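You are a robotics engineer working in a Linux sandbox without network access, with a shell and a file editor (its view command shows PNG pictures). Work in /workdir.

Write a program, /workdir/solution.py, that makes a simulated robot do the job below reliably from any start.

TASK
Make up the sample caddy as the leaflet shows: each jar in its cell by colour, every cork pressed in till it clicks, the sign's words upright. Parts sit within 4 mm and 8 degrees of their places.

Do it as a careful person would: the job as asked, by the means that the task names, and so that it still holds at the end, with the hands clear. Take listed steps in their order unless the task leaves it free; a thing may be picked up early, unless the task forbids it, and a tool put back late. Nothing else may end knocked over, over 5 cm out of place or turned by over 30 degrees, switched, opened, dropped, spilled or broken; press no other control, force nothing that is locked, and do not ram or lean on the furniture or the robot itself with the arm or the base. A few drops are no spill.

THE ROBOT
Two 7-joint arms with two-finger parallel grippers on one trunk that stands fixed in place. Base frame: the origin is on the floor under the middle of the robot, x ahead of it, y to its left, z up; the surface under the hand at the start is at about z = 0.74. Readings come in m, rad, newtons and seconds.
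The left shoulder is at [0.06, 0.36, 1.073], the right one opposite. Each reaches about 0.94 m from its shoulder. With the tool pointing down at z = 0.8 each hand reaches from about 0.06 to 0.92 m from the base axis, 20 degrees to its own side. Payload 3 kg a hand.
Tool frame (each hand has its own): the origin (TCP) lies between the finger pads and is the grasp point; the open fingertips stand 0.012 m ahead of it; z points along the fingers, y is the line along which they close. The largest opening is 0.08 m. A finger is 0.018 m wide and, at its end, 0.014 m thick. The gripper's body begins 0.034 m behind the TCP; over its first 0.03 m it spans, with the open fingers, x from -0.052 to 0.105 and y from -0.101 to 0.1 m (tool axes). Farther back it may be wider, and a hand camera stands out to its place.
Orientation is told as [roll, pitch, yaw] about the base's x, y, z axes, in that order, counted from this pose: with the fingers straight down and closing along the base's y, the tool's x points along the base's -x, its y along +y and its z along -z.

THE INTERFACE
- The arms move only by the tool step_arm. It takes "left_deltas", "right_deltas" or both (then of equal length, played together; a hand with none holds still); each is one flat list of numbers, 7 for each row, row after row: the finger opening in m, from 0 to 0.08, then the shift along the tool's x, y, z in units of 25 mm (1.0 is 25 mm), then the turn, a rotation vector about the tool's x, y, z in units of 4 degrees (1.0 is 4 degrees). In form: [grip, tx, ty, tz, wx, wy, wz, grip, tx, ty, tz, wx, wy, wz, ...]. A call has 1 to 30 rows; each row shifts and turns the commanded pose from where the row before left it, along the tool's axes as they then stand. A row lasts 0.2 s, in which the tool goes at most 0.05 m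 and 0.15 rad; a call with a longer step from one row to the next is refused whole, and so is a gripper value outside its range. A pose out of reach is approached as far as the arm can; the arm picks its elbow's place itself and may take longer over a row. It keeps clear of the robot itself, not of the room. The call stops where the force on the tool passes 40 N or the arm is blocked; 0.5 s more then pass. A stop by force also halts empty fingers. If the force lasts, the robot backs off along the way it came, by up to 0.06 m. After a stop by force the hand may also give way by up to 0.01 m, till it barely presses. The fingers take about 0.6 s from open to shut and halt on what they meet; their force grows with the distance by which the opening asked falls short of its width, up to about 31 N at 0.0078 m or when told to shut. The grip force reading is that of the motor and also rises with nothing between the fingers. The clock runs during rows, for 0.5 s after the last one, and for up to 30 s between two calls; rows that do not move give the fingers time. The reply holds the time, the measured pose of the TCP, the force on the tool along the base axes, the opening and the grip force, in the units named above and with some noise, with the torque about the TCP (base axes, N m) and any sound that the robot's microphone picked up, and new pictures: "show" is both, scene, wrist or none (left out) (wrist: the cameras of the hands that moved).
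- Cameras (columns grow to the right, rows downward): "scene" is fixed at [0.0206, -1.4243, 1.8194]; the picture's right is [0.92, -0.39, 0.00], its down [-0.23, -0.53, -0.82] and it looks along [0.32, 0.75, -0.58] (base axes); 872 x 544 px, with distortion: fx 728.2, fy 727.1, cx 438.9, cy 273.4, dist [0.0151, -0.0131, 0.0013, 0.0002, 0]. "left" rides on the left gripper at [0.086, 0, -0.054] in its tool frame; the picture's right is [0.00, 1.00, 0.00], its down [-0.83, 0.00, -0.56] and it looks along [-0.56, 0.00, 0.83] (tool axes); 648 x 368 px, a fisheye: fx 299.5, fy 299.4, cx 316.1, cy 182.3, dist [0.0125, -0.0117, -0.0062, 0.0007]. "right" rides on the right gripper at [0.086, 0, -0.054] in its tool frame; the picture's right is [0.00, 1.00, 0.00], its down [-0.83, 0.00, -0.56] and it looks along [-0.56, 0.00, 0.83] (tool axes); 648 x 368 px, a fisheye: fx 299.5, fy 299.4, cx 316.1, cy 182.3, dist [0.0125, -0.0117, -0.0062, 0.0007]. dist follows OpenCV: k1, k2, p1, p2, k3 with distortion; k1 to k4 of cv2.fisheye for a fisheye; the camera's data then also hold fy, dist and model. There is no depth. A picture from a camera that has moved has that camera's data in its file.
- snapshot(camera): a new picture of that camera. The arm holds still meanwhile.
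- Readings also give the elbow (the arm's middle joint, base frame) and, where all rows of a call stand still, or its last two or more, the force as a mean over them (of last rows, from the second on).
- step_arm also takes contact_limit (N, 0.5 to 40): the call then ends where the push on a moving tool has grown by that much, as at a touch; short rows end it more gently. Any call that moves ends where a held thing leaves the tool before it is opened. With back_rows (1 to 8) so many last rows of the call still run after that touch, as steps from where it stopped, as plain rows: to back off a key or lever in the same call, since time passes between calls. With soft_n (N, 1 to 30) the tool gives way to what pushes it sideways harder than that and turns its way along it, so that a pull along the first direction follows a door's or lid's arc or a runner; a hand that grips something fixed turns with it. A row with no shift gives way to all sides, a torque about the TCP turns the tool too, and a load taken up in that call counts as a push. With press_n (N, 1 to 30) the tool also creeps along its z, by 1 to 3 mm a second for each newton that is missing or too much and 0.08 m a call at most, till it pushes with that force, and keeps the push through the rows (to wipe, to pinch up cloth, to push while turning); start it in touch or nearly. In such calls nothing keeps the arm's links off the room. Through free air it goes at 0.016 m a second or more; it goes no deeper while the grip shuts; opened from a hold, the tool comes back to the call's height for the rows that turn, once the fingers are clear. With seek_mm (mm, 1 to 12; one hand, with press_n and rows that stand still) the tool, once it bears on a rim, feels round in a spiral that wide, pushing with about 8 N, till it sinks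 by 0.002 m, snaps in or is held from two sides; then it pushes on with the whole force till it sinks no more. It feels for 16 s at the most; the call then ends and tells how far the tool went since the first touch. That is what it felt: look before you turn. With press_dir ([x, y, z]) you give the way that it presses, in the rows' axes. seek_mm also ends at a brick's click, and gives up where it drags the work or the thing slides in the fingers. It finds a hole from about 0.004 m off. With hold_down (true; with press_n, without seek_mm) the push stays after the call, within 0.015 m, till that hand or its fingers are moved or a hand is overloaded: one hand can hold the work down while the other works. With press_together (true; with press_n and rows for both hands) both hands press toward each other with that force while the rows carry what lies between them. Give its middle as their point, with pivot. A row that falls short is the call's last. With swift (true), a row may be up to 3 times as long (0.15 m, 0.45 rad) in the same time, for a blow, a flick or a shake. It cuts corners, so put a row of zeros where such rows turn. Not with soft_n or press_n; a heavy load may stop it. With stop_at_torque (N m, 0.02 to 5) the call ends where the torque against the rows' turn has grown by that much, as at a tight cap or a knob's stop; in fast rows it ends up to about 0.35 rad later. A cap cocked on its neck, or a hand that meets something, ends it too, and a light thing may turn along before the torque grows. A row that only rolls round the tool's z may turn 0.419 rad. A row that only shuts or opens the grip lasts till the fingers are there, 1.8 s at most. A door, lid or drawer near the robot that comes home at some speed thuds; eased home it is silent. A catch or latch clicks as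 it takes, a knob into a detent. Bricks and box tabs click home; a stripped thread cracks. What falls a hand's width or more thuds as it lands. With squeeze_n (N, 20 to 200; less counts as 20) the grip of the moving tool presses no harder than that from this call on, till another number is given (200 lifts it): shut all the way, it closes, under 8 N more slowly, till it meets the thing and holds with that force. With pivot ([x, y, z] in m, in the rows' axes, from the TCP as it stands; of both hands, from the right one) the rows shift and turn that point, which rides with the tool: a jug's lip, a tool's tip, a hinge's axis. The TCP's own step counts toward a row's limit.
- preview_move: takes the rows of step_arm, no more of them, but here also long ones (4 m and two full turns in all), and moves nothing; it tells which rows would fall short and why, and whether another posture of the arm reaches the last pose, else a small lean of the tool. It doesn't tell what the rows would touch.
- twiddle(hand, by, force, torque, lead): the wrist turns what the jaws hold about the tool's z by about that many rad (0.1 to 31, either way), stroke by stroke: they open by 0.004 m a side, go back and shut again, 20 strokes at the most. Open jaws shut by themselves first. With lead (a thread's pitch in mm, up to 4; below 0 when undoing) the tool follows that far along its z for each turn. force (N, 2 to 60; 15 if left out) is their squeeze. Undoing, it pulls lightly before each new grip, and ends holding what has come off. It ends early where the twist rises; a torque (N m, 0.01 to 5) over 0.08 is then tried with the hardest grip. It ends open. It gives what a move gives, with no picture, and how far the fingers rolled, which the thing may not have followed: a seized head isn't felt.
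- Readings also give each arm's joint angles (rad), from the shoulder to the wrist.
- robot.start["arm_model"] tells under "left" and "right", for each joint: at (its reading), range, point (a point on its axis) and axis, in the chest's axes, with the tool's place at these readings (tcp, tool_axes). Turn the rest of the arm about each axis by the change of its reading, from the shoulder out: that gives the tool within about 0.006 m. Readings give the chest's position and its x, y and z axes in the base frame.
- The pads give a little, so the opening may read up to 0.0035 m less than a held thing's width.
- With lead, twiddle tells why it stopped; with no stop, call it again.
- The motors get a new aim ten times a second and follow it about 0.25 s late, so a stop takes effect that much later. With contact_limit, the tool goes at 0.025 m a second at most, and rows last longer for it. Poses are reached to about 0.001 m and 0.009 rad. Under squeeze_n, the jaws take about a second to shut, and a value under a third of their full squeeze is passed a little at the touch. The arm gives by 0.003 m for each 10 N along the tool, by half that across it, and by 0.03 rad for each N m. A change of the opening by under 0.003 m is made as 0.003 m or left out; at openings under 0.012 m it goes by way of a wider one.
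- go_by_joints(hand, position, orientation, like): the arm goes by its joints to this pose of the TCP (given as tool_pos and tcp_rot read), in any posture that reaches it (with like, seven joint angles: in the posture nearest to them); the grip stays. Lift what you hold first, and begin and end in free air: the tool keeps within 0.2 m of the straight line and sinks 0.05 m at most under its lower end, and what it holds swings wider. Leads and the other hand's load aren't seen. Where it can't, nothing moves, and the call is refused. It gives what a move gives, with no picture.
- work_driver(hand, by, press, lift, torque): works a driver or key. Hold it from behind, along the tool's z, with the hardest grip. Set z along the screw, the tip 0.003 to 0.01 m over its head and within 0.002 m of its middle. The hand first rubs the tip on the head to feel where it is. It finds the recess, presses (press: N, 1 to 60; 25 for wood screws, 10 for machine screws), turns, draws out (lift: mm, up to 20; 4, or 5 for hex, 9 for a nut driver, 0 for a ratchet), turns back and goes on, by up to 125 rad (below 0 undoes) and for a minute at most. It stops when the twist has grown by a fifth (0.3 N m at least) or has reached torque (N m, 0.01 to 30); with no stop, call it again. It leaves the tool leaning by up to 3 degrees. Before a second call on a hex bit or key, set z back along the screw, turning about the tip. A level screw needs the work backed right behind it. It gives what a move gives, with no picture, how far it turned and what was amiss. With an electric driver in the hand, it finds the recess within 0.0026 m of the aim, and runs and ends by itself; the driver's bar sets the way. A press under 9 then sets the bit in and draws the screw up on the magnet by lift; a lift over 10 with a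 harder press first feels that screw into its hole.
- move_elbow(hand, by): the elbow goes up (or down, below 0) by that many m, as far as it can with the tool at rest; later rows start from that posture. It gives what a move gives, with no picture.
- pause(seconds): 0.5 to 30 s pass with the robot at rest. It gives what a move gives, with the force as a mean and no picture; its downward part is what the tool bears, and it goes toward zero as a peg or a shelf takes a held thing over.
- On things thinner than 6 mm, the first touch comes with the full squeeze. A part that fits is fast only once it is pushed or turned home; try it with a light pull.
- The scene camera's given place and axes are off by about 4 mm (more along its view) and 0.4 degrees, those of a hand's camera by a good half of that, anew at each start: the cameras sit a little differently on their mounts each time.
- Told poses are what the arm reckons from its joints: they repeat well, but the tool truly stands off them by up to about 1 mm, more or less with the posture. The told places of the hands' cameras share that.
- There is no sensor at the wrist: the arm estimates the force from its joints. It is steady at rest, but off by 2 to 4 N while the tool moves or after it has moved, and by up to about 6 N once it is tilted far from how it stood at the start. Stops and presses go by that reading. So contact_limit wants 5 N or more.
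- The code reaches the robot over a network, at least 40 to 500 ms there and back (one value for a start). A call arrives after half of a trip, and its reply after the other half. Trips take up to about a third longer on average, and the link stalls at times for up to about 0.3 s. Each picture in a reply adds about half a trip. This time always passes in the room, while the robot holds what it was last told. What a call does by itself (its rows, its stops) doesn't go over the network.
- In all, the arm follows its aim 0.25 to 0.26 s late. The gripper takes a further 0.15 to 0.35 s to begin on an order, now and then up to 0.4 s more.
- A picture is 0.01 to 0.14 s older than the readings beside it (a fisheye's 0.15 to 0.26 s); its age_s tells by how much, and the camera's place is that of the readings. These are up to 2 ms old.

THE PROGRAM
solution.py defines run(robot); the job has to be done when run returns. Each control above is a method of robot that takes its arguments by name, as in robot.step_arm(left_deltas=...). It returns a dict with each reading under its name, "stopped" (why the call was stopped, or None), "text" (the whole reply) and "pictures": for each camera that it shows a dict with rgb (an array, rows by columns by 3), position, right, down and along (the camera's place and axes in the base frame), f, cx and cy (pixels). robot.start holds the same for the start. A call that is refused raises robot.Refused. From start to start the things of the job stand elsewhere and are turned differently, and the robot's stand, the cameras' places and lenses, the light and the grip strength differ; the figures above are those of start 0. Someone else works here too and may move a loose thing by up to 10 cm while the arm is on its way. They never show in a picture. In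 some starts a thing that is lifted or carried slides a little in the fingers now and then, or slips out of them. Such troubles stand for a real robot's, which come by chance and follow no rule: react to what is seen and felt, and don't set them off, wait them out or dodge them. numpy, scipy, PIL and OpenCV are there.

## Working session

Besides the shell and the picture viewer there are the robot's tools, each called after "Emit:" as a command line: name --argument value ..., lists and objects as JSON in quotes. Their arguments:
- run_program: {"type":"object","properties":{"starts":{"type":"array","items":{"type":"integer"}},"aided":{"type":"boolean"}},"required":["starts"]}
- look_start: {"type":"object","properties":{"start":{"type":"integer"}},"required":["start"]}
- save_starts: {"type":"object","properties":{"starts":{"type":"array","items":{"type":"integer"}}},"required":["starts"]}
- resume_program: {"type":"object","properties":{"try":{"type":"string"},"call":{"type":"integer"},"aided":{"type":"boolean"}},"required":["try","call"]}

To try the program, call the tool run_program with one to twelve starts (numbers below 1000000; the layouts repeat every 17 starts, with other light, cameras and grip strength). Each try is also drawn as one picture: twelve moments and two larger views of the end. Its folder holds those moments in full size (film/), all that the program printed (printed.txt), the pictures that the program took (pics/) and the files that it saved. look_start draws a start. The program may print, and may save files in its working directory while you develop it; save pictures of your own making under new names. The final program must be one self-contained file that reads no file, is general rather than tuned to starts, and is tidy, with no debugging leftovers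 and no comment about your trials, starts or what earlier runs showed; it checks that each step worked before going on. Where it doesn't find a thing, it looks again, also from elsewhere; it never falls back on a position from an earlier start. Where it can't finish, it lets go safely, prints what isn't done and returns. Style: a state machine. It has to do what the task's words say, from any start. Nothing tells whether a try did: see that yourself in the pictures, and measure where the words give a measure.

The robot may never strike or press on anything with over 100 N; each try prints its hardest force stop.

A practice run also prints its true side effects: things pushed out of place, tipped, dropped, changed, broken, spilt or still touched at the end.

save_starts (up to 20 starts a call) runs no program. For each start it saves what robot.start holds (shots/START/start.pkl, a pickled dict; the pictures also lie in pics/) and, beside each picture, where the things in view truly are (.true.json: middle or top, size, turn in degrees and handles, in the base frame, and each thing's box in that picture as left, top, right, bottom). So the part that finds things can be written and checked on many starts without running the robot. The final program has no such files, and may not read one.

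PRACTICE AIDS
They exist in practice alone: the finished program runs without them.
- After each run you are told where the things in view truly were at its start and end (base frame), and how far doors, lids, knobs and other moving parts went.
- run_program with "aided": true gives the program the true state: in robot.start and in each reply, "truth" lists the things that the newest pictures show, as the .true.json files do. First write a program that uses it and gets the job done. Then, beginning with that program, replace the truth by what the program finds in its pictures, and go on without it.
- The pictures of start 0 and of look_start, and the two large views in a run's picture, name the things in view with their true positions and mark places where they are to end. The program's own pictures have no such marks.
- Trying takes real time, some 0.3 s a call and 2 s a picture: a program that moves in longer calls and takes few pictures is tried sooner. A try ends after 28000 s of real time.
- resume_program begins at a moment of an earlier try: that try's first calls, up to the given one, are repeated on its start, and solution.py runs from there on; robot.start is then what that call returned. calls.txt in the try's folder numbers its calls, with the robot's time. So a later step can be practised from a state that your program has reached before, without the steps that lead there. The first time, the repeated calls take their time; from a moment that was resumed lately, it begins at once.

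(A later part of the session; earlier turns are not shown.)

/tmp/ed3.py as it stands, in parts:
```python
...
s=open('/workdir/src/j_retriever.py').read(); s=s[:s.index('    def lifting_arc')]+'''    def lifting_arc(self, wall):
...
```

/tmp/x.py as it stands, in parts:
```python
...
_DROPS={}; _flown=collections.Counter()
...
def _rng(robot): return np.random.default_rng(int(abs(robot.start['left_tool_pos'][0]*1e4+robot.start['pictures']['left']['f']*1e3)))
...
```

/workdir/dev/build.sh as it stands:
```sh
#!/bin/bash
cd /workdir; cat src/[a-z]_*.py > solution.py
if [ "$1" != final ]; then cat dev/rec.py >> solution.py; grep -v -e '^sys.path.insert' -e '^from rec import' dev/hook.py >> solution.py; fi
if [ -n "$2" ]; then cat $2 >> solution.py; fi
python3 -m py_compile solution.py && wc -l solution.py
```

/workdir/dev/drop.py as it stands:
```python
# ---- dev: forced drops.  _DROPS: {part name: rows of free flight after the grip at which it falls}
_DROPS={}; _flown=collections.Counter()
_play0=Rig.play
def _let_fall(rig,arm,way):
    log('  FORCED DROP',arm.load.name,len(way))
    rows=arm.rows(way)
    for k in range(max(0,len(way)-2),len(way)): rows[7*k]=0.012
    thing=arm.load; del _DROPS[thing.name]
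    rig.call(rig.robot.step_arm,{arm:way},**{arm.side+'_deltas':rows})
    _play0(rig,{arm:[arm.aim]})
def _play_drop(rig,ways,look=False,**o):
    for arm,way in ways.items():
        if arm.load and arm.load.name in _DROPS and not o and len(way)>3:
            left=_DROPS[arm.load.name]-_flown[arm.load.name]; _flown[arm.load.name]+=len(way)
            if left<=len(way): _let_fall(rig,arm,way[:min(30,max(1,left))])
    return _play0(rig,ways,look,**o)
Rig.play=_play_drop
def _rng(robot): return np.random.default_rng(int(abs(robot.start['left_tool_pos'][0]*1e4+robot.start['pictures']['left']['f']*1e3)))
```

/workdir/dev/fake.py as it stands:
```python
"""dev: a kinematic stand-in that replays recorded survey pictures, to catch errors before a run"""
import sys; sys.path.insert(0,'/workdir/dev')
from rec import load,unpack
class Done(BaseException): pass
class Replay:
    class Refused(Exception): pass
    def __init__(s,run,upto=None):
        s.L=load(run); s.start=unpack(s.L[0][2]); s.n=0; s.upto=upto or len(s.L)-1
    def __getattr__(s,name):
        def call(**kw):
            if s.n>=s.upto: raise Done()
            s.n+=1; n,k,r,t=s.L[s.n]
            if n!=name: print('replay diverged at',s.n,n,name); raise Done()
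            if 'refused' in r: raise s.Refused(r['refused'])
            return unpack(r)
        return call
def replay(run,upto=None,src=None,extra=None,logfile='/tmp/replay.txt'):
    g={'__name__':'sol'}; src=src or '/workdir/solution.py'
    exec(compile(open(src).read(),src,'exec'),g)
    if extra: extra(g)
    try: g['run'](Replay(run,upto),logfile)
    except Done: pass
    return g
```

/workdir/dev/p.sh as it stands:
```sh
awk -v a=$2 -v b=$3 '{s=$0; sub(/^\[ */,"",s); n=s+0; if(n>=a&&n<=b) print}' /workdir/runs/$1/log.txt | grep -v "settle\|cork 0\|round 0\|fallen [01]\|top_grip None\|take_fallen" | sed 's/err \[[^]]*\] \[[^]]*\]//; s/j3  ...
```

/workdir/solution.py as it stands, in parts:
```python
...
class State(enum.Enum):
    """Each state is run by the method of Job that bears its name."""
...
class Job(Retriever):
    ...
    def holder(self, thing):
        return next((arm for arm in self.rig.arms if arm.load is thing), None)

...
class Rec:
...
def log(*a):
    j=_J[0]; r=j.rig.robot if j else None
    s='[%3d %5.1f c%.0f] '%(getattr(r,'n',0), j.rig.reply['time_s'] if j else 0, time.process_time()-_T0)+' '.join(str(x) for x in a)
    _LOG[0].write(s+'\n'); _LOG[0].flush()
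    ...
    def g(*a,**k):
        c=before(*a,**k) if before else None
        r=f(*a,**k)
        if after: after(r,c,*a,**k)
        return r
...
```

```bash
cd /workdir; bash dev/p.sh 030_start153 76 97 200; bash dev/p.sh 030_start157 223 240 200; cat dev/dump29.py | head -40
```

```text
76   play r 14 L  [598.6 -224.4 873.8]  w 79.8 F [1.1, 2.6, -1.5]   | true [600 -220 749] tilt 90 yaw -90.0
76   see_fallen long divider centre [601.5 -219.7 749.5] lean 90 x-heading -90 top-heading -180  | vs truth [1.5 0.3 0.5] tilt 90 yaw -90.0
76 == lay_out long divider
76   < top_grip 180
77   play r 23   [602.5 -219.9 775.5]  w 51.8 F [-1.7, -0.3, 0.3]   | true [600 -220 749] tilt 90 yaw -90.0
78   play r 13  {'cl': 7} [600.7 -219.9 760.2]  w 51.8 F [0.2, 2.0, -0.1]   | true [600 -220 749] tilt 90 yaw -90.0
78     TEXT ['stopped in row 13 (right hand): TOUCH']
79   play r 1   [599.3 -220.9 760.2]  w 51.8 F [1.6, 2.2, -0.2]   | true [600 -220 749] tilt 90 yaw -90.0
80   play r 1   [599.8 -220.6 760.4]  w 38.8 F [1.8, 2.1, -0.3]   | true [600 -220 750] tilt 90 yaw -90.0
80   < pinch None
81   play r 29   [459.3 -153.4 810.3]  w 38.8 F [1.9, -0.7, -3.3]   | vs truth [0.3 0.6 -0.2] tilt 90 yaw 89.0
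82   play r 12  {'cl': 7} [459.2 -154.0 796.4]  w 38.8 F [-1.4, 0.8, -0.6]   | vs truth [0.2 0.0 -0.1] tilt 90 yaw 89.0
82     TEXT ['stopped in row 12 (right hand): TOUCH']
83   play r 1   [459.1 -154.0 796.4]  w 38.8 F [-1.2, 0.7, -0.6]   | vs truth [0.1 0.0 -0.1] tilt 90 yaw 89.0
84   play r 1   [459.1 -154.0 796.4]  w 51.7 F [-1.1, 1.6, -1.3]   | true [459 -154 785] tilt 90 yaw 90.0
85   play r 2   [458.2 -153.9 846.0]  w 51.7 F [0.5, 0.7, -2.8]   | true [459 -154 785] tilt 90 yaw 90.0
85   < carry True
85 == retrieve long divider
86   play r 17 L  [454.1 -152.5 908.9]  w 79.7 F [0.1, 0.2, -3.5]   | true [459 -154 785] tilt 90 yaw 90.0
87   play r 14 L  [457.4 -158.2 909.0]  w 79.7 F [-0.5, 2.4, -1.3]   | true [459 -154 785] tilt 90 yaw 90.0
87   see_caddy  | vs truth [0.4 -0.2 0.0] tilt 0 yaw -90.0
87   see_fallen long divider centre [460.4 -154.3 785.9] lean 90 x-heading 90 top-heading -0  | vs truth [1.4 -0.3 0.9] tilt 90 yaw 90.0
87   < top_grip 180
88   play r 10   [508.8 -129.2 838.4]  w 49.7 F [-1.0, 2.8, -0.5]   | true [459 -154 785] tilt 90 yaw 90.0
89   play r 1   [482.7 -128.8 815.2]  w 49.7 F [-0.7, 0.5, -0.6]   | true [459 -154 785] tilt 90 yaw 90.0
90   play r 3  {'cl': 9} [463.8 -128.7 798.3]  w 49.7 F [-0.6, 1.8, -3.3]   | true [459 -154 785] tilt 90 yaw 90.0
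91   play r 2   [461.0 -129.1 812.3]  w 49.7 F [-1.8, 0.8, -3.1]   | true [457 -155 790] tilt 77 yaw 91.0
92   play r 1   [461.0 -129.1 812.1]  w 0.0 F [-1.8, 0.8, -2.9]   | true [424 -156 778] tilt 67 yaw 115.0
93   play r 1   [461.0 -129.1 812.1]  w 49.6 F [-1.8, 0.8, -2.9]   | true [424 -156 778] tilt 67 yaw 115.0
94   play r 2   [504.5 -129.4 853.0]  w 49.6 F [-0.9, 1.3, -1.2]   | true [424 -156 778] tilt 67 yaw 115.0
94 TROUBLE the long divider did not come between the fingers
94 == recover long divider
95   play r 6  {'cl': 25} [505.1 -129.7 902.8]  w 49.6 F [-0.1, 2.9, -3.0]   | true [424 -156 778] tilt 67 yaw 115.0
95 == find_fallen long divider
96   play r 18 L  [424.3 -146.3 945.6]  w 79.6 F [0.4, 0.5, -1.1]   | true [424 -156 778] tilt 67 yaw 115.0
97   play r 14 L  [446.4 -188.5 945.8]  w 79.6 F [-0.2, -0.1, -1.4]   | true [424 -156 778] tilt 67 yaw 115.0
97   see_fallen long divider centre [425.2 -156.0 780.3] lean 74 x-heading 115 top-heading 29  | vs truth [1.2 0.0 2.3] tilt 67 yaw 115.0
97 == retrieve long divider
223   play r 14 L  [624.2 -207.6 873.0]  w 80.1 F [-2.3, -1.2, 0.1]   | true [630 -200 749] tilt 90 yaw -90.0
223   see_fallen first short divider centre [630.2 -201.2 749.1] lean 91 x-heading -90 top-heading 180  | vs truth [0.2 -1.2 0.1] tilt 90 yaw -90.0
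223 == lay_out first short divider
223   < top_grip 180
224   play r 23   [630.0 -201.3 773.6]  w 52.0 F [-0.1, 0.5, 0.3]   | true [630 -200 749] tilt 90 yaw -90.0
225   play r 12  {'cl': 7} [630.8 -201.3 760.1]  w 52.0 F [-0.7, 1.5, 0.2]   | true [630 -200 749] tilt 90 yaw -90.0
225     TEXT ['stopped in row 12 (right hand): TOUCH']
226   play r 1   [630.8 -201.3 760.2]  w 52.0 F [-0.6, 1.6, 0.3]   | true [630 -200 749] tilt 90 yaw -90.0
227   play r 1   [630.8 -201.4 760.3]  w 38.9 F [-0.6, 1.3, 0.1]   | true [631 -200 750] tilt 90 yaw -90.0
227   < pinch None
228   play r 29   [459.3 26.3 809.1]  w 38.9 F [-0.9, 0.3, 0.3]   | vs truth [-0.7 1.3 0.6] tilt 90 yaw 90.0
229   play r 11  {'cl': 7} [460.7 27.3 796.2]  w 38.9 F [-1.6, 0.2, 1.1]   | vs truth [-0.3 1.3 -0.3] tilt 90 yaw 90.0
229     TEXT ['stopped in row 11 (right hand): TOUCH']
230   play r 1   [460.7 27.3 796.2]  w 38.9 F [-1.6, 0.2, 1.2]   | vs truth [-0.3 1.3 -0.3] tilt 90 yaw 90.0
231   play r 1   [460.7 27.3 796.2]  w 51.9 F [-1.6, 0.2, 1.1]   | true [461 26 785] tilt 90 yaw 90.0
232   play r 2   [460.7 26.8 846.0]  w 51.9 F [-1.2, 0.0, -0.7]   | true [461 26 785] tilt 90 yaw 90.0
232   < carry True
232 == retrieve first short divider
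233   play r 14 L  [455.3 27.1 909.9]  w 79.9 F [-1.9, 0.4, -1.5]   | true [461 26 785] tilt 90 yaw 90.0
234   play r 14 L  [460.0 22.9 910.0]  w 79.9 F [-1.3, 0.0, -0.5]   | true [461 26 785] tilt 90 yaw 90.0
234   see_caddy  | vs truth [-1.1 -2.1 0.0] tilt 0 yaw -90.0
234   see_fallen first short divider centre [460.7 23.9 785.7] lean 91 x-heading 90 top-heading -0  | vs truth [-0.3 -2.1 0.7] tilt 90 yaw 90.0
234   < top_grip 180
235   play r 9   [509.1 49.1 838.9]  w 50.0 F [0.5, -3.1, 1.1]   | true [461 26 785] tilt 90 yaw 90.0
236   play r 1   [482.8 48.8 815.4]  w 50.0 F [0.5, 0.0, -0.6]   | true [461 26 785] tilt 90 yaw 90.0
237   play r 3  {'cl': 9} [464.5 49.0 798.6]  w 50.0 F [1.1, -0.9, 0.7]   | true [461 26 785] tilt 90 yaw 90.0
238   play r 2   [461.0 48.9 813.4]  w 50.0 F [0.5, -1.7, 0.4]   | true [458 26 790] tilt 74 yaw 91.0
239   play r 1   [460.9 48.9 813.2]  w 0.0 F [0.4, -1.8, 0.4]   | true [419 22 755] tilt 90 yaw 90.0
240   play r 1   [460.9 48.9 813.2]  w 49.5 F [0.4, -1.8, 0.5]   | true [419 22 755] tilt 90 yaw 90.0
import sys,pickle,os,copy; sys.path.insert(0,'/workdir/dev')
from fake import *; from rec import pack
import numpy as np
def one(start,upto):
    run='/workdir/runs/029_start%d'%start; out=[]
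    g={'__name__':'sol'}; exec(compile(open('/tmp/sol029.py').read(),'sol','exec'),g)
    os.makedirs('/tmp/w%d'%start,exist_ok=True); os.chdir('/tmp/w%d'%start)
    R=Replay(run,upto); S=g['Scene']; f=S.see_fallen
    def sf(s,part,views,spot,reach):
        j=g['_J'][0]; inv=g['inverse']
        pk=lambda v:(dict(v.picture,rgb=None),g['cv2'].imencode('.png',v.rgb)[1],inv(v.told)@v.camera,v.gains,[(round(1000*2*(b.boxes[3][:,1].max()*-1)),p) for b,p in v.blockers if len(getattr(b,'boxes',[]))>5])
        T=[t for n in (R.n-1,R.n) for t in R.L[n][2].get('truth',[])]
        out.append(dict(start=start,n=R.n,name=part.name,views=[pk(v) for v in views],spot=spot,reach=reach,truth=T,sure=part.sure,
            parts={p.name:(p.pose,p.sure,p.stage.name,p.in_rack is not None) for p in s.parts},corks=[c.pose for c in s.loose_corks],caddy=s.caddy.pose,rack=s.rack.pose,
            leaflet=s.leaflet.pose,boards=s.boards,area=s.area,reply={k:v for k,v in j.rig.reply.items() if k not in('pictures','truth')},aims=[a.aim for a in j.rig.arms],
            loads=[(a.load and a.load.name,a.hold) for a in j.rig.arms]))
        return f(s,part,views,spot,reach)
    S.see_fallen=sf
    try: g['run'](R)
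    except Done: pass
    j=g['_J'][0]
    pickle.dump(dict(start=R.L[0][2],spots=g['colour_map'](j.scene.overview,'table',.748,(0.32,0.66,-0.55,0.55)),cases=out),open('/workdir/data/f29_%d.pkl'%start,'wb')); print(start,len(out),R.n,flush=True)
for a in sys.argv[1:]: one(*map(int,a.split(':')))
```

```bash
cd /workdir; cat dev/f29.py; cat dev/t87.py; cat dev/t73.py; nproc
```

```text
exec(open('/workdir/dev/fal.py').read())
TN={'long':'long','firs':'short','seco':'short','spoo':'spoon','sign':'sign'}
def scene_from(c):
    s=Scene(); s.caddy.seen_at(c['caddy']); s.rack.seen_at(c['rack']); s.boards=c['boards']; s.area=c['area']; s.room=[(room_shape(s.area),np.eye(4))]
    if c['leaflet'] is not None: s.leaflet.seen_at(c['leaflet'])
    for p in s.parts:
        p.pose,p.sure,st,ir=c['parts'][p.name]; p.stage=Stage[st]; p.in_rack=p.rack_seat if ir else None
    s.loose_corks=[Thing('cork',CORK,p) for p in c['corks']]
    return s,next(p for p in s.parts if p.name==c['name'])
def data29(pat='.'):
    for f in sorted(glob.glob('/workdir/data/f29_*.pkl')):
        for c in pickle.load(open(f,'rb'))['cases']:
            c['key']='%d:%d %s'%(c['start'],c['n'],c['name'][:5])
            if not re.search(pat,c['key']): continue
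            c['V']=[View(dict(p,rgb=cv2.imdecode(png,1)),m,g,[(hand_shape(w),q) for w,q in b]) for p,png,m,g,b in c['views']]
            c['scene'],c['part']=scene_from(c); c['shape']=c['part'].shape
            T=[t for t in c['truth'] if TN[c['name'][:4]] in t['name']]
            twins=[p.centre for p in c['scene'].parts if p is not c['part'] and p.sure and p.shape is c['shape']]
            T=[t for t in T if all(np.linalg.norm(t['centre']-w)>.012 for w in twins)]
            c['truth']=T[-1] if T else None
            yield c
def hsv(view,pts):
    ok=view.shows(pts); 
    if ok.sum()<3: return None
    f=sample(view.smooth,view.project(pts[ok][None]))/255; return np.median(cv2.cvtColor(f,cv2.COLOR_RGB2HSV)[0],0)
from toy import *
import re
def _sl(g,j,arm,part,route):
    print('   slide',arm.side,[(*(np.round(origin(b)[:2]*1e3).astype(int).tolist()),round(heading(-b[:3,1]))) for b in route],flush=True); return g(j,arm,part,route)
wrap(Job,'slide',_sl)
def P_of(shape,c,top,tilt,pitch=0): return shift(*c)@turn(Z,top+90)@turn(Y,pitch)@turn(X,tilt)@shift(0,0,-shape.height/2)
CASES=[(149,401,(.426,.194,.7415),172,90,0),(147,43,(.513,-.011,.767),180,66,0),(142,441,None,180,63,0),(144,179,(.488,.019,.769),89,90,32),(144,179,(.488,.019,.769),89,90,-32),
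 (145,57,(.386,.029,.773),179,90,12),(145,57,(.386,.029,.773),179,90,-12),(146,66,(.488,-.021,.772),110,77,29),(146,66,(.488,-.021,.772),110,77,-29),(150,87,(.538,-.019,.749),90,104,0),(151,71,(.774,-.173,.7615),180,90,0),(144,52,(.536,.062,.7415),5,90,0)]
for k,(st,n,c,top,tilt,pitch) in enumerate(CASES):
    if sys.argv[1:] and str(k) not in sys.argv[1:]: continue
    d=pickle.load(open('/workdir/data/f29_%d.pkl'%st,'rb')); C=next(x for x in d['cases'] if x['n']==n)
    class R: start=unpack(d['start'])
    j=Job(R); JOB[0]=j; s=j.scene; j.rig.reply=C['reply']; j.rig.reply['time_s']=0
    for a,p in zip(j.rig.arms,C['aims']): a.aim=p
    s.area=C['area']; s.room=[(room_shape(s.area),np.eye(4))]; s.caddy.seen_at(C['caddy']); s.rack.seen_at(C['rack']); s.boards=C['boards']; j.rack_trail=[origin(C['rack'])]
    if C['leaflet'] is not None: s.leaflet.seen_at(C['leaflet'])
    for p in s.parts:
        p.pose,p.sure,stg,ir=C['parts'][p.name]; p.stage=Stage[stg]; p.in_rack=p.rack_seat if ir else None
    s.loose_corks=[Thing('cork',CORK,p) for p in C['corks']]; j.unseen=[]; s.overview=d['spots']; j.rig.robot=Toy(j)
    for a,(nm,h) in zip(j.rig.arms,C['loads']):
        if nm: a.take(next(p for p in s.parts if p.name==nm),h); j.rig.robot.shut[a.side]=a.width
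    part=next(p for p in s.parts if p.name==C['name'])
    if c is None: c=[t for t in C['truth'] if 'sign' in t['name']][-1]['centre']
    part.seen_at(P_of(part.shape,c,top,tilt,pitch)); j.given_up|=set(s.parts)-{part}
    if gap(part.body,[s.caddy.body])<-.004: print(k,'wrong way round'); continue
    t0=time.process_time(); tr=go(j,len(sys.argv)==2); print(k,st,part.name,'OK' if part.stage is Stage.DONE else 'FAIL','%.0fs'%(time.process_time()-t0),' '.join(x for x in tr if x not in ('retrieve','find_fallen','recover','press','check'))[:250],flush=True)
from toy import *
import re,ast
def setup(run,name,pose):
    j=job_of(run); s=j.scene; part=next(p for p in s.parts if p.name==name)
    for p in s.parts[:s.parts.index(part)] if name!='sign' else []:
        p.in_rack=None; p.stage=Stage.DONE; p.seen_at(s.caddy.pose@p.seat)
    if name=='spoon': j.unseen=[]
    j.given_up|=set(s.parts)-{part}
    if name!='sign':
        s.sign.in_rack=None; j.park(j.left); j.rig.robot.shut['left']=.003; j.left.jaws(0); j.left.take(s.sign,inverse(usual_grip(SIGN,1)))
    else:
        for p in s.dividers+[s.spoon]: pass
    part.in_rack=None; part.pose=pose(part.shape,s); part.sure=False
    return j,part
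def cases():
    for f in sorted(glob.glob('/workdir/data/toy_*.pkl')):
        run=f.split('toy_')[1][:-4]
        for l in open('/workdir/runs/%s/log.txt'%run):
            m=re.search(r'DATA (.*) close \d+ (\{.*)',l)
            if m: yield run,m.group(1),ast.literal_eval(m.group(2))
if __name__=='__main__':
  for k,(run,name,t) in enumerate(cases()):
    if sys.argv[1:] and str(k) not in sys.argv[1:]: continue
    if abs(t['tilt']-90)>8: print(k,run,name,t['centre'],t['tilt'],'skipped'); continue
    for flip in (0,180):
        t0=time.process_time()
        j,part=setup(run,name,lambda sh,s: lying(sh,*t['centre'][:2],t['yaw']+flip,t['foot_top_z'][0]+.001*(name=='spoon')))
        tr=go(j,len(sys.argv)>1); print(k,run,name,t['centre'],t['yaw']+flip,'OK' if part.stage is Stage.DONE else 'FAIL','%.0fs'%(time.process_time()-t0),' '.join(x for x in tr if x not in ('retrieve','find_fallen','recover','press','check'))[:150],flush=True)
2
```

```bash
cd /workdir; sed 's/029/030/g; s/f29_/f30_/' dev/dump29.py > dev/dump30.py; (cd dev; nohup python3 dump30.py 160:97 153:78 152:125 159:72 157:225 154:95 > /tmp/dump30.log 2>&1 &) ; cat > dev/x8.py <<'EOF'
# ---- dev: forced sign drops in the real state machine, short
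def run(robot):
    _LOG[0]=open('log.txt','w'); g=_rng(robot)
    j=Job(Rec(robot,None)); _J[0]=j; s=j.scene
    j.given_up|=set(s.corks)|set(s.jars.values())|{s.spoon}|set(s.dividers[1:])
    _DROPS['sign']=int(g.integers(4,15))
    ch=Job.choose
    def choose(j):
        if j.holder(s.sign) and 'sign' not in _DROPS: return State.END
        if j.rig.robot.n>_CAP or j.troubles[State.CHOOSE,s.sign]>2: return State.END
        return ch(j)
    Job.choose=choose
    log('PLAN',_DROPS); print(_DROPS)
    try: j.run()
    except Exception:
        log(traceback.format_exc()); print('EXC',traceback.format_exc().splitlines()[-1][:200])
    log('END'); print('sign held',bool(j.holder(s.sign)))
_CAP=110
EOF
cat dev/drop.py dev/x8.py > /tmp/x.py; bash dev/build.sh dev /tmp/x.py; cp solution.py /tmp/sol031.py; cd dev; timeout 280 python3 t87.py 0 1 11 2>&1 | cut -c1-330
```

```text
2805 solution.py
   slide left [(426, 194, 172), (426, 214, 172), (426, 214, 150), (426, 214, 127), (426, 214, 104), (426, 214, 82), (426, 194, 82), (406, 185, 90)]
0 149 sign OK 11s tip_up drag tip_up insert
   slide right [(513, -11, 180), (533, -11, 180)]
   slide right [(533, -11, 180), (553, -11, 180), (573, -11, 180), (573, -11, 157), (573, -11, 135), (573, -11, 112), (573, -11, 90), (573, -11, 67), (573, -11, 45), (573, -11, 22), (553, -11, 22), (553, -11, 0), (533, -11, 0), (527, 2, 0)]
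1 147 sign OK 24s tip_up drag tip_up drag tip_up insert
   slide left [(536, 62, 5), (536, 42, 5), (536, 22, 5), (526, 0, 0)]
11 144 sign OK 3s tip_up drag tip_up insert
```

Emit:
run_program --starts '[164,165,166,167,168,169,170,171,172,173]' --aided true

```text
start 164: the program ran to its end; ended at 497 s after 109 calls; force stops 0; side effects: caddy header is still touched; picture: runs/031_start164/film.png
truly, at the start (base frame, m): sample caddy middle [0.709, 0.06, 0.762], turned -5.0 degrees; long divider middle [0.841, -0.222, 0.768], turned -90.0 degrees; short divider middle [0.796, -0.222, 0.768], turned -90.0 degrees; short divider middle [0.751, -0.222, 0.768], turned -90.0 degrees; sample jar middle [0.647, 0.377, 0.778], turned -122.0 degrees; sample jar middle [0.854, 0.44, 0.778], turned 133.0 degrees; sample jar middle [0.628, 0.472, 0.775], turned -163.0 degrees; sample jar middle [0.792, 0.18, 0.778], turned -97.0 degrees; sample jar middle [0.61, 0.277, 0.778], turned 101.0 degrees; sample jar middle [0.811, 0.31, 0.778], turned 83.0 degrees; sample spoon middle [0.836, -0.372, 0.802], turned -90.0 degrees; header sign middle [0.886, -0.222, 0.805], turned -90.0 degrees; cork stopper middle [0.771, -0.402, 0.759], turned 70.0 degrees; cork stopper middle [0.547, -0.224, 0.751], turned 116.0 degrees; cork stopper middle [0.794, -0.47, 0.751], turned -32.0 degrees; cork stopper middle [0.568, 0.124, 0.751], turned 167.0 degrees
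truly, at the end (base frame, m): sample caddy middle [0.398, 0.018, 0.762], turned -89.0 degrees; long divider middle [0.793, -0.221, 0.768], turned -89.0 degrees; short divider middle [0.748, -0.221, 0.768], turned -90.0 degrees; short divider middle [0.702, -0.222, 0.768], turned -89.0 degrees; sample jar middle [0.647, 0.377, 0.778], turned -122.0 degrees; sample jar middle [0.854, 0.44, 0.778], turned 133.0 degrees; sample jar middle [0.628, 0.472, 0.775], turned -163.0 degrees; sample jar middle [0.792, 0.18, 0.778], turned -97.0 degrees; sample jar middle [0.61, 0.277, 0.778], turned 101.0 degrees; sample jar middle [0.811, 0.31, 0.778], turned 83.0 degrees; sample spoon middle [0.79, -0.371, 0.802], turned -89.0 degrees; header sign middle [0.462, 0.014, 0.832], turned 91.0 degrees; cork stopper middle [0.725, -0.401, 0.759], turned 70.0 degrees; cork stopper middle [0.52, -0.224, 0.751], turned 118.0 degrees; cork stopper middle [0.794, -0.47, 0.751], turned -32.0 degrees; cork stopper middle [0.569, 0.125, 0.751], turned 168.0 degrees
{'sign': 13}
sign held True

start 165: the program ran to its end; ended at 562 s after 113 calls; force stops 0; side effects: caddy header is still touched; picture: runs/031_start165/film.png
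truly, at the start (base frame, m): sample caddy middle [0.76, 0.041, 0.762], turned -15.0 degrees; long divider middle [0.841, -0.172, 0.768], turned -90.0 degrees; short divider middle [0.796, -0.172, 0.768], turned -90.0 degrees; short divider middle [0.751, -0.172, 0.768], turned -90.0 degrees; sample jar middle [0.611, 0.335, 0.778], turned -60.0 degrees; sample jar middle [0.801, 0.506, 0.778], turned 24.0 degrees; sample jar middle [0.63, 0.485, 0.778], turned -54.0 degrees; sample jar middle [0.787, 0.276, 0.778], turned -117.0 degrees; sample jar middle [0.644, 0.261, 0.778], turned 2.0 degrees; sample jar middle [0.814, 0.357, 0.778], turned -157.0 degrees; sample spoon middle [0.836, -0.322, 0.802], turned -90.0 degrees; header sign middle [0.886, -0.172, 0.805], turned -90.0 degrees; cork stopper middle [0.588, -0.262, 0.759], turned 7.0 degrees; cork stopper middle [0.78, -0.439, 0.751], turned 173.0 degrees; cork stopper middle [0.591, -0.213, 0.759], turned -99.0 degrees; cork stopper middle [0.58, 0.119, 0.751], turned -10.0 degrees
truly, at the end (base frame, m): sample caddy middle [0.394, 0.019, 0.762], turned -89.0 degrees; long divider middle [0.791, -0.175, 0.768], turned -90.0 degrees; short divider middle [0.746, -0.175, 0.768], turned -90.0 degrees; short divider middle [0.701, -0.176, 0.768], turned -90.0 degrees; sample jar middle [0.611, 0.335, 0.778], turned -60.0 degrees; sample jar middle [0.801, 0.506, 0.778], turned 24.0 degrees; sample jar middle [0.63, 0.485, 0.778], turned -54.0 degrees; sample jar middle [0.787, 0.276, 0.778], turned -117.0 degrees; sample jar middle [0.644, 0.261, 0.778], turned 2.0 degrees; sample jar middle [0.814, 0.357, 0.778], turned -157.0 degrees; sample spoon middle [0.788, -0.325, 0.802], turned -89.0 degrees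; header sign middle [0.46, 0.016, 0.832], turned 91.0 degrees; cork stopper middle [0.54, -0.266, 0.759], turned 8.0 degrees; cork stopper middle [0.78, -0.439, 0.751], turned 173.0 degrees; cork stopper middle [0.542, -0.217, 0.759], turned -99.0 degrees; cork stopper middle [0.581, 0.162, 0.751], turned 4.0 degrees
{'sign': 11}
sign held True

start 166: the program ran to its end; ended at 198 s after 44 calls; force stops 0; side effects: none; picture: runs/031_start166/film.png
truly, at the start (base frame, m): sample caddy middle [0.707, 0.112, 0.762], turned 49.0 degrees; long divider middle [0.791, -0.122, 0.768], turned -90.0 degrees; short divider middle [0.746, -0.122, 0.768], turned -90.0 degrees; short divider middle [0.701, -0.122, 0.768], turned -90.0 degrees; sample jar middle [0.532, 0.363, 0.778], turned -5.0 degrees; sample jar middle [0.751, 0.498, 0.778], turned -90.0 degrees; sample jar middle [0.554, 0.54, 0.778], turned 77.0 degrees; sample jar middle [0.762, 0.286, 0.778], turned -55.0 degrees; sample jar middle [0.688, 0.344, 0.778], turned -94.0 degrees; sample jar middle [0.749, 0.42, 0.778], turned 52.0 degrees; sample spoon middle [0.786, -0.272, 0.802], turned -90.0 degrees; header sign middle [0.836, -0.122, 0.805], turned -90.0 degrees; cork stopper middle [0.621, -0.246, 0.759], turned -17.0 degrees; cork stopper middle [0.623, -0.317, 0.759], turned -49.0 degrees; cork stopper middle [0.489, -0.026, 0.751], turned 119.0 degrees; cork stopper middle [0.488, 0.188, 0.751], turned -175.0 degrees
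truly, at the end (base frame, m): sample caddy middle [0.391, 0.016, 0.762], turned -90.0 degrees; long divider middle [0.791, -0.122, 0.768], turned -90.0 degrees; short divider middle [0.746, -0.122, 0.768], turned -90.0 degrees; short divider middle [0.701, -0.122, 0.768], turned -90.0 degrees; sample jar middle [0.532, 0.363, 0.778], turned -5.0 degrees; sample jar middle [0.751, 0.498, 0.778], turned -90.0 degrees; sample jar middle [0.554, 0.54, 0.778], turned 77.0 degrees; sample jar middle [0.762, 0.286, 0.778], turned -55.0 degrees; sample jar middle [0.688, 0.344, 0.778], turned -94.0 degrees; sample jar middle [0.749, 0.42, 0.778], turned 52.0 degrees; sample spoon middle [0.786, -0.272, 0.802], turned -90.0 degrees; header sign middle [0.488, -0.024, 0.772], turned -91.0 degrees; cork stopper middle [0.621, -0.246, 0.759], turned -17.0 degrees; cork stopper middle [0.623, -0.317, 0.759], turned -49.0 degrees; cork stopper middle [0.488, -0.026, 0.751], turned 119.0 degrees; cork stopper middle [0.488, 0.188, 0.751], turned -175.0 degrees
{'sign': 10}
sign held False

start 167: the program ran to its end; ended at 396 s after 75 calls; force stops 0; side effects: none; picture: runs/031_start167/film.png
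truly, at the start (base frame, m): sample caddy middle [0.735, 0.119, 0.762], turned -74.0 degrees; long divider middle [0.791, -0.122, 0.768], turned -90.0 degrees; short divider middle [0.746, -0.122, 0.768], turned -90.0 degrees; short divider middle [0.701, -0.122, 0.768], turned -90.0 degrees; sample jar middle [0.548, 0.415, 0.778], turned 167.0 degrees; sample jar middle [0.727, 0.493, 0.778], turned 133.0 degrees; sample jar middle [0.574, 0.504, 0.778], turned 24.0 degrees; sample jar middle [0.785, 0.311, 0.778], turned -143.0 degrees; sample jar middle [0.589, 0.089, 0.77], turned 135.0 degrees; sample jar middle [0.751, 0.408, 0.778], turned -90.0 degrees; sample spoon middle [0.786, -0.272, 0.802], turned -90.0 degrees; header sign middle [0.836, -0.122, 0.805], turned -90.0 degrees; cork stopper middle [0.717, -0.225, 0.759], turned 71.0 degrees; cork stopper middle [0.564, 0.023, 0.751], turned -74.0 degrees; cork stopper middle [0.783, -0.386, 0.751], turned 86.0 degrees; cork stopper middle [0.556, -0.371, 0.751], turned 4.0 degrees
truly, at the end (base frame, m): sample caddy middle [0.4, 0.111, 0.762], turned -90.0 degrees; long divider middle [0.791, -0.122, 0.768], turned -90.0 degrees; short divider middle [0.747, -0.121, 0.768], turned -90.0 degrees; short divider middle [0.702, -0.122, 0.768], turned -90.0 degrees; sample jar middle [0.548, 0.415, 0.778], turned 167.0 degrees; sample jar middle [0.727, 0.493, 0.778], turned 133.0 degrees; sample jar middle [0.574, 0.504, 0.778], turned 24.0 degrees; sample jar middle [0.785, 0.311, 0.778], turned -143.0 degrees; sample jar middle [0.589, 0.089, 0.77], turned 135.0 degrees; sample jar middle [0.751, 0.408, 0.778], turned -90.0 degrees; sample spoon middle [0.786, -0.272, 0.802], turned -90.0 degrees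; header sign middle [0.472, -0.131, 0.741], turned -90.0 degrees; cork stopper middle [0.717, -0.225, 0.759], turned 71.0 degrees; cork stopper middle [0.564, 0.023, 0.751], turned -74.0 degrees; cork stopper middle [0.783, -0.386, 0.751], turned 86.0 degrees; cork stopper middle [0.556, -0.371, 0.751], turned 4.0 degrees
{'sign': 5}
sign held False

start 168: the program ran to its end; ended at 229 s after 47 calls; force stops 0; side effects: none; picture: runs/031_start168/film.png
truly, at the start (base frame, m): sample caddy middle [0.746, 0.068, 0.762], turned -90.0 degrees; long divider middle [0.841, -0.172, 0.768], turned -90.0 degrees; short divider middle [0.796, -0.172, 0.768], turned -90.0 degrees; short divider middle [0.751, -0.172, 0.768], turned -90.0 degrees; sample jar middle [0.621, 0.423, 0.778], turned -155.0 degrees; sample jar middle [0.839, 0.47, 0.778], turned 104.0 degrees; sample jar middle [0.718, 0.476, 0.778], turned 52.0 degrees; sample jar middle [0.767, 0.216, 0.778], turned -52.0 degrees; sample jar middle [0.618, 0.228, 0.778], turned -40.0 degrees; sample jar middle [0.806, 0.387, 0.778], turned -91.0 degrees; sample spoon middle [0.836, -0.322, 0.802], turned -90.0 degrees; header sign middle [0.886, -0.172, 0.805], turned -90.0 degrees; cork stopper middle [0.776, -0.052, 0.756], turned -172.0 degrees; cork stopper middle [0.713, -0.156, 0.759], turned -113.0 degrees; cork stopper middle [0.583, 0.007, 0.751], turned -78.0 degrees; cork stopper middle [0.537, -0.076, 0.751], turned -80.0 degrees
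truly, at the end (base frame, m): sample caddy middle [0.401, 0.02, 0.762], turned -90.0 degrees; long divider middle [0.791, -0.172, 0.768], turned -90.0 degrees; short divider middle [0.744, -0.172, 0.768], turned -90.0 degrees; short divider middle [0.701, -0.172, 0.768], turned -90.0 degrees; sample jar middle [0.621, 0.423, 0.778], turned -155.0 degrees; sample jar middle [0.839, 0.47, 0.778], turned 104.0 degrees; sample jar middle [0.718, 0.476, 0.778], turned 52.0 degrees; sample jar middle [0.767, 0.216, 0.778], turned -52.0 degrees; sample jar middle [0.618, 0.228, 0.778], turned -40.0 degrees; sample jar middle [0.806, 0.387, 0.778], turned -91.0 degrees; sample spoon middle [0.787, -0.321, 0.802], turned -89.0 degrees; header sign middle [0.742, -0.142, 0.792], turned -90.0 degrees; cork stopper middle [0.776, -0.052, 0.756], turned -172.0 degrees; cork stopper middle [0.656, -0.154, 0.759], turned -116.0 degrees; cork stopper middle [0.583, 0.007, 0.751], turned -78.0 degrees; cork stopper middle [0.518, -0.077, 0.751], turned -80.0 degrees
{'sign': 4}
sign held False

start 169: the program ran to its end; ended at 539 s after 114 calls; force stops 0; side effects: caddy header is still touched; picture: runs/031_start169/film.png
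truly, at the start (base frame, m): sample caddy middle [0.776, 0.095, 0.762], turned 178.0 degrees; long divider middle [0.891, -0.172, 0.768], turned -90.0 degrees; short divider middle [0.846, -0.172, 0.768], turned -90.0 degrees; short divider middle [0.801, -0.172, 0.768], turned -90.0 degrees; sample jar middle [0.681, 0.358, 0.778], turned -77.0 degrees; sample jar middle [0.851, 0.507, 0.778], turned 47.0 degrees; sample jar middle [0.65, 0.429, 0.778], turned 81.0 degrees; sample jar middle [0.838, 0.235, 0.778], turned -2.0 degrees; sample jar middle [0.675, 0.247, 0.778], turned 9.0 degrees; sample jar middle [0.851, 0.358, 0.778], turned -90.0 degrees; sample spoon middle [0.886, -0.322, 0.802], turned -90.0 degrees; header sign middle [0.936, -0.172, 0.805], turned -90.0 degrees; cork stopper middle [0.648, -0.131, 0.759], turned 127.0 degrees; cork stopper middle [0.782, -0.304, 0.759], turned 72.0 degrees; cork stopper middle [0.544, -0.064, 0.751], turned 105.0 degrees; cork stopper middle [0.665, -0.045, 0.756], turned 179.0 degrees
truly, at the end (base frame, m): sample caddy middle [0.438, 0.014, 0.762], turned -89.0 degrees; long divider middle [0.79, -0.17, 0.768], turned -89.0 degrees; short divider middle [0.745, -0.17, 0.768], turned -89.0 degrees; short divider middle [0.701, -0.17, 0.768], turned -89.0 degrees; sample jar middle [0.681, 0.358, 0.778], turned -77.0 degrees; sample jar middle [0.851, 0.507, 0.778], turned 47.0 degrees; sample jar middle [0.65, 0.429, 0.778], turned 81.0 degrees; sample jar middle [0.838, 0.235, 0.778], turned -2.0 degrees; sample jar middle [0.675, 0.247, 0.778], turned 9.0 degrees; sample jar middle [0.851, 0.358, 0.778], turned -90.0 degrees; sample spoon middle [0.789, -0.319, 0.802], turned -89.0 degrees;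 header sign middle [0.441, 0.114, 0.832], turned -179.0 degrees; cork stopper middle [0.549, -0.132, 0.759], turned 127.0 degrees; cork stopper middle [0.685, -0.303, 0.759], turned 73.0 degrees; cork stopper middle [0.536, -0.058, 0.756], turned 152.0 degrees; cork stopper middle [0.665, -0.045, 0.756], turned 179.0 degrees
{'sign': 10}
sign held True

start 170: the program ran to its end; ended at 198 s after 40 calls; force stops 0; side effects: none; picture: runs/031_start170/film.png
truly, at the start (base frame, m): sample caddy middle [0.655, -0.043, 0.762], turned 12.0 degrees; long divider middle [0.791, -0.272, 0.768], turned -90.0 degrees; short divider middle [0.746, -0.272, 0.768], turned -90.0 degrees; short divider middle [0.701, -0.272, 0.768], turned -90.0 degrees; sample jar middle [0.624, 0.237, 0.778], turned -80.0 degrees; sample jar middle [0.709, 0.365, 0.778], turned 70.0 degrees; sample jar middle [0.61, 0.387, 0.778], turned -141.0 degrees; sample jar middle [0.736, 0.165, 0.778], turned -15.0 degrees; sample jar middle [0.535, 0.061, 0.761], turned 175.0 degrees; sample jar middle [0.751, 0.258, 0.778], turned -90.0 degrees; sample spoon middle [0.786, -0.422, 0.802], turned -90.0 degrees; header sign middle [0.836, -0.272, 0.805], turned -90.0 degrees; cork stopper middle [0.411, -0.384, 0.751], turned 25.0 degrees; cork stopper middle [0.894, -0.285, 0.756], turned 64.0 degrees; cork stopper middle [0.458, -0.023, 0.751], turned -99.0 degrees; cork stopper middle [0.819, -0.081, 0.751], turned 173.0 degrees
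truly, at the end (base frame, m): sample caddy middle [0.404, -0.168, 0.762], turned -90.0 degrees; long divider middle [0.791, -0.272, 0.768], turned -90.0 degrees; short divider middle [0.745, -0.272, 0.768], turned -90.0 degrees; short divider middle [0.701, -0.272, 0.768], turned -90.0 degrees; sample jar middle [0.624, 0.237, 0.778], turned -80.0 degrees; sample jar middle [0.709, 0.365, 0.778], turned 70.0 degrees; sample jar middle [0.61, 0.387, 0.778], turned -141.0 degrees; sample jar middle [0.736, 0.165, 0.778], turned -15.0 degrees; sample jar middle [0.535, 0.061, 0.761], turned 175.0 degrees; sample jar middle [0.751, 0.258, 0.778], turned -90.0 degrees; sample spoon middle [0.786, -0.422, 0.802], turned -90.0 degrees; header sign middle [0.743, -0.223, 0.792], turned -90.0 degrees; cork stopper middle [0.411, -0.384, 0.751], turned 25.0 degrees; cork stopper middle [0.894, -0.285, 0.756], turned 64.0 degrees; cork stopper middle [0.458, -0.023, 0.751], turned -99.0 degrees; cork stopper middle [0.819, -0.081, 0.751], turned 173.0 degrees
{'sign': 4}
sign held False

start 171: the program ran to its end; ended at 216 s after 40 calls; force stops 0; side effects: none; picture: runs/031_start171/film.png
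truly, at the start (base frame, m): sample caddy middle [0.742, 0.166, 0.762], turned -177.0 degrees; long divider middle [0.791, -0.122, 0.768], turned -90.0 degrees; short divider middle [0.746, -0.122, 0.768], turned -90.0 degrees; short divider middle [0.701, -0.122, 0.768], turned -90.0 degrees; sample jar middle [0.642, 0.433, 0.778], turned -96.0 degrees; sample jar middle [0.762, 0.548, 0.778], turned 139.0 degrees; sample jar middle [0.563, 0.452, 0.778], turned 89.0 degrees; sample jar middle [0.787, 0.329, 0.778], turned -117.0 degrees; sample jar middle [0.696, 0.297, 0.778], turned 157.0 degrees; sample jar middle [0.808, 0.435, 0.778], turned -173.0 degrees; sample spoon middle [0.786, -0.272, 0.802], turned -90.0 degrees; header sign middle [0.836, -0.122, 0.805], turned -90.0 degrees; cork stopper middle [0.525, 0.185, 0.751], turned 129.0 degrees; cork stopper middle [0.795, 0.056, 0.751], turned 59.0 degrees; cork stopper middle [0.656, -0.35, 0.756], turned 171.0 degrees; cork stopper middle [0.654, 0.041, 0.751], turned 127.0 degrees
truly, at the end (base frame, m): sample caddy middle [0.401, 0.021, 0.762], turned -90.0 degrees; long divider middle [0.791, -0.122, 0.768], turned -90.0 degrees; short divider middle [0.746, -0.122, 0.768], turned -90.0 degrees; short divider middle [0.701, -0.122, 0.768], turned -90.0 degrees; sample jar middle [0.642, 0.433, 0.778], turned -96.0 degrees; sample jar middle [0.762, 0.548, 0.778], turned 139.0 degrees; sample jar middle [0.563, 0.452, 0.778], turned 89.0 degrees; sample jar middle [0.787, 0.329, 0.778], turned -117.0 degrees; sample jar middle [0.696, 0.297, 0.778], turned 157.0 degrees; sample jar middle [0.808, 0.435, 0.778], turned -173.0 degrees; sample spoon middle [0.786, -0.272, 0.802], turned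 -90.0 degrees; header sign middle [0.527, -0.043, 0.761], turned -88.0 degrees; cork stopper middle [0.525, 0.185, 0.751], turned 129.0 degrees; cork stopper middle [0.795, 0.056, 0.751], turned 59.0 degrees; cork stopper middle [0.656, -0.35, 0.756], turned 171.0 degrees; cork stopper middle [0.654, 0.041, 0.751], turned 127.0 degrees
{'sign': 9}
sign held False

start 172: the program ran to its end; ended at 467 s after 91 calls; force stops 0; side effects: caddy header is still touched; picture: runs/031_start172/film.png
truly, at the start (base frame, m): sample caddy middle [0.662, 0.06, 0.762], turned 152.0 degrees; long divider middle [0.791, -0.172, 0.768], turned -90.0 degrees; short divider middle [0.746, -0.172, 0.768], turned -90.0 degrees; short divider middle [0.701, -0.172, 0.768], turned -90.0 degrees; sample jar middle [0.57, 0.373, 0.778], turned 122.0 degrees; sample jar middle [0.821, 0.401, 0.778], turned 174.0 degrees; sample jar middle [0.641, 0.448, 0.778], turned -90.0 degrees; sample jar middle [0.795, 0.268, 0.778], turned 177.0 degrees; sample jar middle [0.667, 0.215, 0.778], turned 78.0 degrees; sample jar middle [0.748, 0.333, 0.778], turned 79.0 degrees; sample spoon middle [0.786, -0.322, 0.802], turned -90.0 degrees; header sign middle [0.836, -0.172, 0.805], turned -90.0 degrees; cork stopper middle [0.394, -0.05, 0.751], turned 69.0 degrees; cork stopper middle [0.482, -0.058, 0.751], turned 15.0 degrees; cork stopper middle [0.68, -0.368, 0.759], turned 34.0 degrees; cork stopper middle [0.541, -0.302, 0.759], turned 156.0 degrees
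truly, at the end (base frame, m): sample caddy middle [0.395, 0.089, 0.762], turned -91.0 degrees; long divider middle [0.79, -0.172, 0.768], turned -90.0 degrees; short divider middle [0.747, -0.176, 0.774], turned -89.0 degrees; short divider middle [0.701, -0.173, 0.774], turned -90.0 degrees; sample jar middle [0.57, 0.373, 0.778], turned 122.0 degrees; sample jar middle [0.821, 0.401, 0.778], turned 174.0 degrees; sample jar middle [0.641, 0.448, 0.778], turned -90.0 degrees; sample jar middle [0.795, 0.268, 0.778], turned 177.0 degrees; sample jar middle [0.667, 0.215, 0.778], turned 78.0 degrees; sample jar middle [0.748, 0.333, 0.778], turned 79.0 degrees; sample spoon middle [0.786, -0.322, 0.802], turned -90.0 degrees; header sign middle [0.459, 0.066, 0.832], turned 90.0 degrees; cork stopper middle [0.394, -0.05, 0.751], turned 69.0 degrees; cork stopper middle [0.482, -0.058, 0.751], turned 15.0 degrees; cork stopper middle [0.68, -0.368, 0.759], turned 34.0 degrees; cork stopper middle [0.541, -0.302, 0.759], turned 156.0 degrees
{'sign': 4}
sign held True

start 173: the program ran to its end; ended at 452 s after 78 calls; force stops 0; side effects: none; picture: runs/031_start173/film.png
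truly, at the start (base frame, m): sample caddy middle [0.746, 0.068, 0.762], turned -90.0 degrees; long divider middle [0.841, -0.172, 0.768], turned -90.0 degrees; short divider middle [0.796, -0.172, 0.768], turned -90.0 degrees; short divider middle [0.751, -0.172, 0.768], turned -90.0 degrees; sample jar middle [0.601, 0.3, 0.778], turned -156.0 degrees; sample jar middle [0.832, 0.408, 0.778], turned -32.0 degrees; sample jar middle [0.606, 0.407, 0.778], turned 59.0 degrees; sample jar middle [0.785, 0.21, 0.778], turned 33.0 degrees; sample jar middle [0.62, 0.225, 0.778], turned -146.0 degrees; sample jar middle [0.826, 0.296, 0.778], turned -149.0 degrees; sample spoon middle [0.836, -0.322, 0.802], turned -90.0 degrees; header sign middle [0.886, -0.172, 0.805], turned -90.0 degrees; cork stopper middle [0.637, 0.077, 0.751], turned 49.0 degrees; cork stopper middle [0.893, -0.395, 0.751], turned 105.0 degrees; cork stopper middle [0.704, -0.348, 0.759], turned -79.0 degrees; cork stopper middle [0.677, -0.074, 0.759], turned -165.0 degrees
truly, at the end (base frame, m): sample caddy middle [0.4, 0.023, 0.762], turned -90.0 degrees; long divider middle [0.792, -0.17, 0.768], turned -90.0 degrees; short divider middle [0.747, -0.171, 0.768], turned -90.0 degrees; short divider middle [0.702, -0.17, 0.768], turned -90.0 degrees; sample jar middle [0.601, 0.3, 0.778], turned -156.0 degrees; sample jar middle [0.832, 0.408, 0.778], turned -32.0 degrees; sample jar middle [0.606, 0.407, 0.778], turned 59.0 degrees; sample jar middle [0.785, 0.21, 0.778], turned 33.0 degrees; sample jar middle [0.62, 0.225, 0.778], turned -146.0 degrees; sample jar middle [0.826, 0.296, 0.778], turned -149.0 degrees; sample spoon middle [0.788, -0.32, 0.802], turned -89.0 degrees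; header sign middle [0.483, -0.027, 0.774], turned -90.0 degrees; cork stopper middle [0.637, 0.077, 0.751], turned 49.0 degrees; cork stopper middle [0.893, -0.395, 0.751], turned 105.0 degrees; cork stopper middle [0.657, -0.347, 0.759], turned -78.0 degrees; cork stopper middle [0.628, -0.073, 0.759], turned -165.0 degrees
{'sign': 11}
sign held False
```

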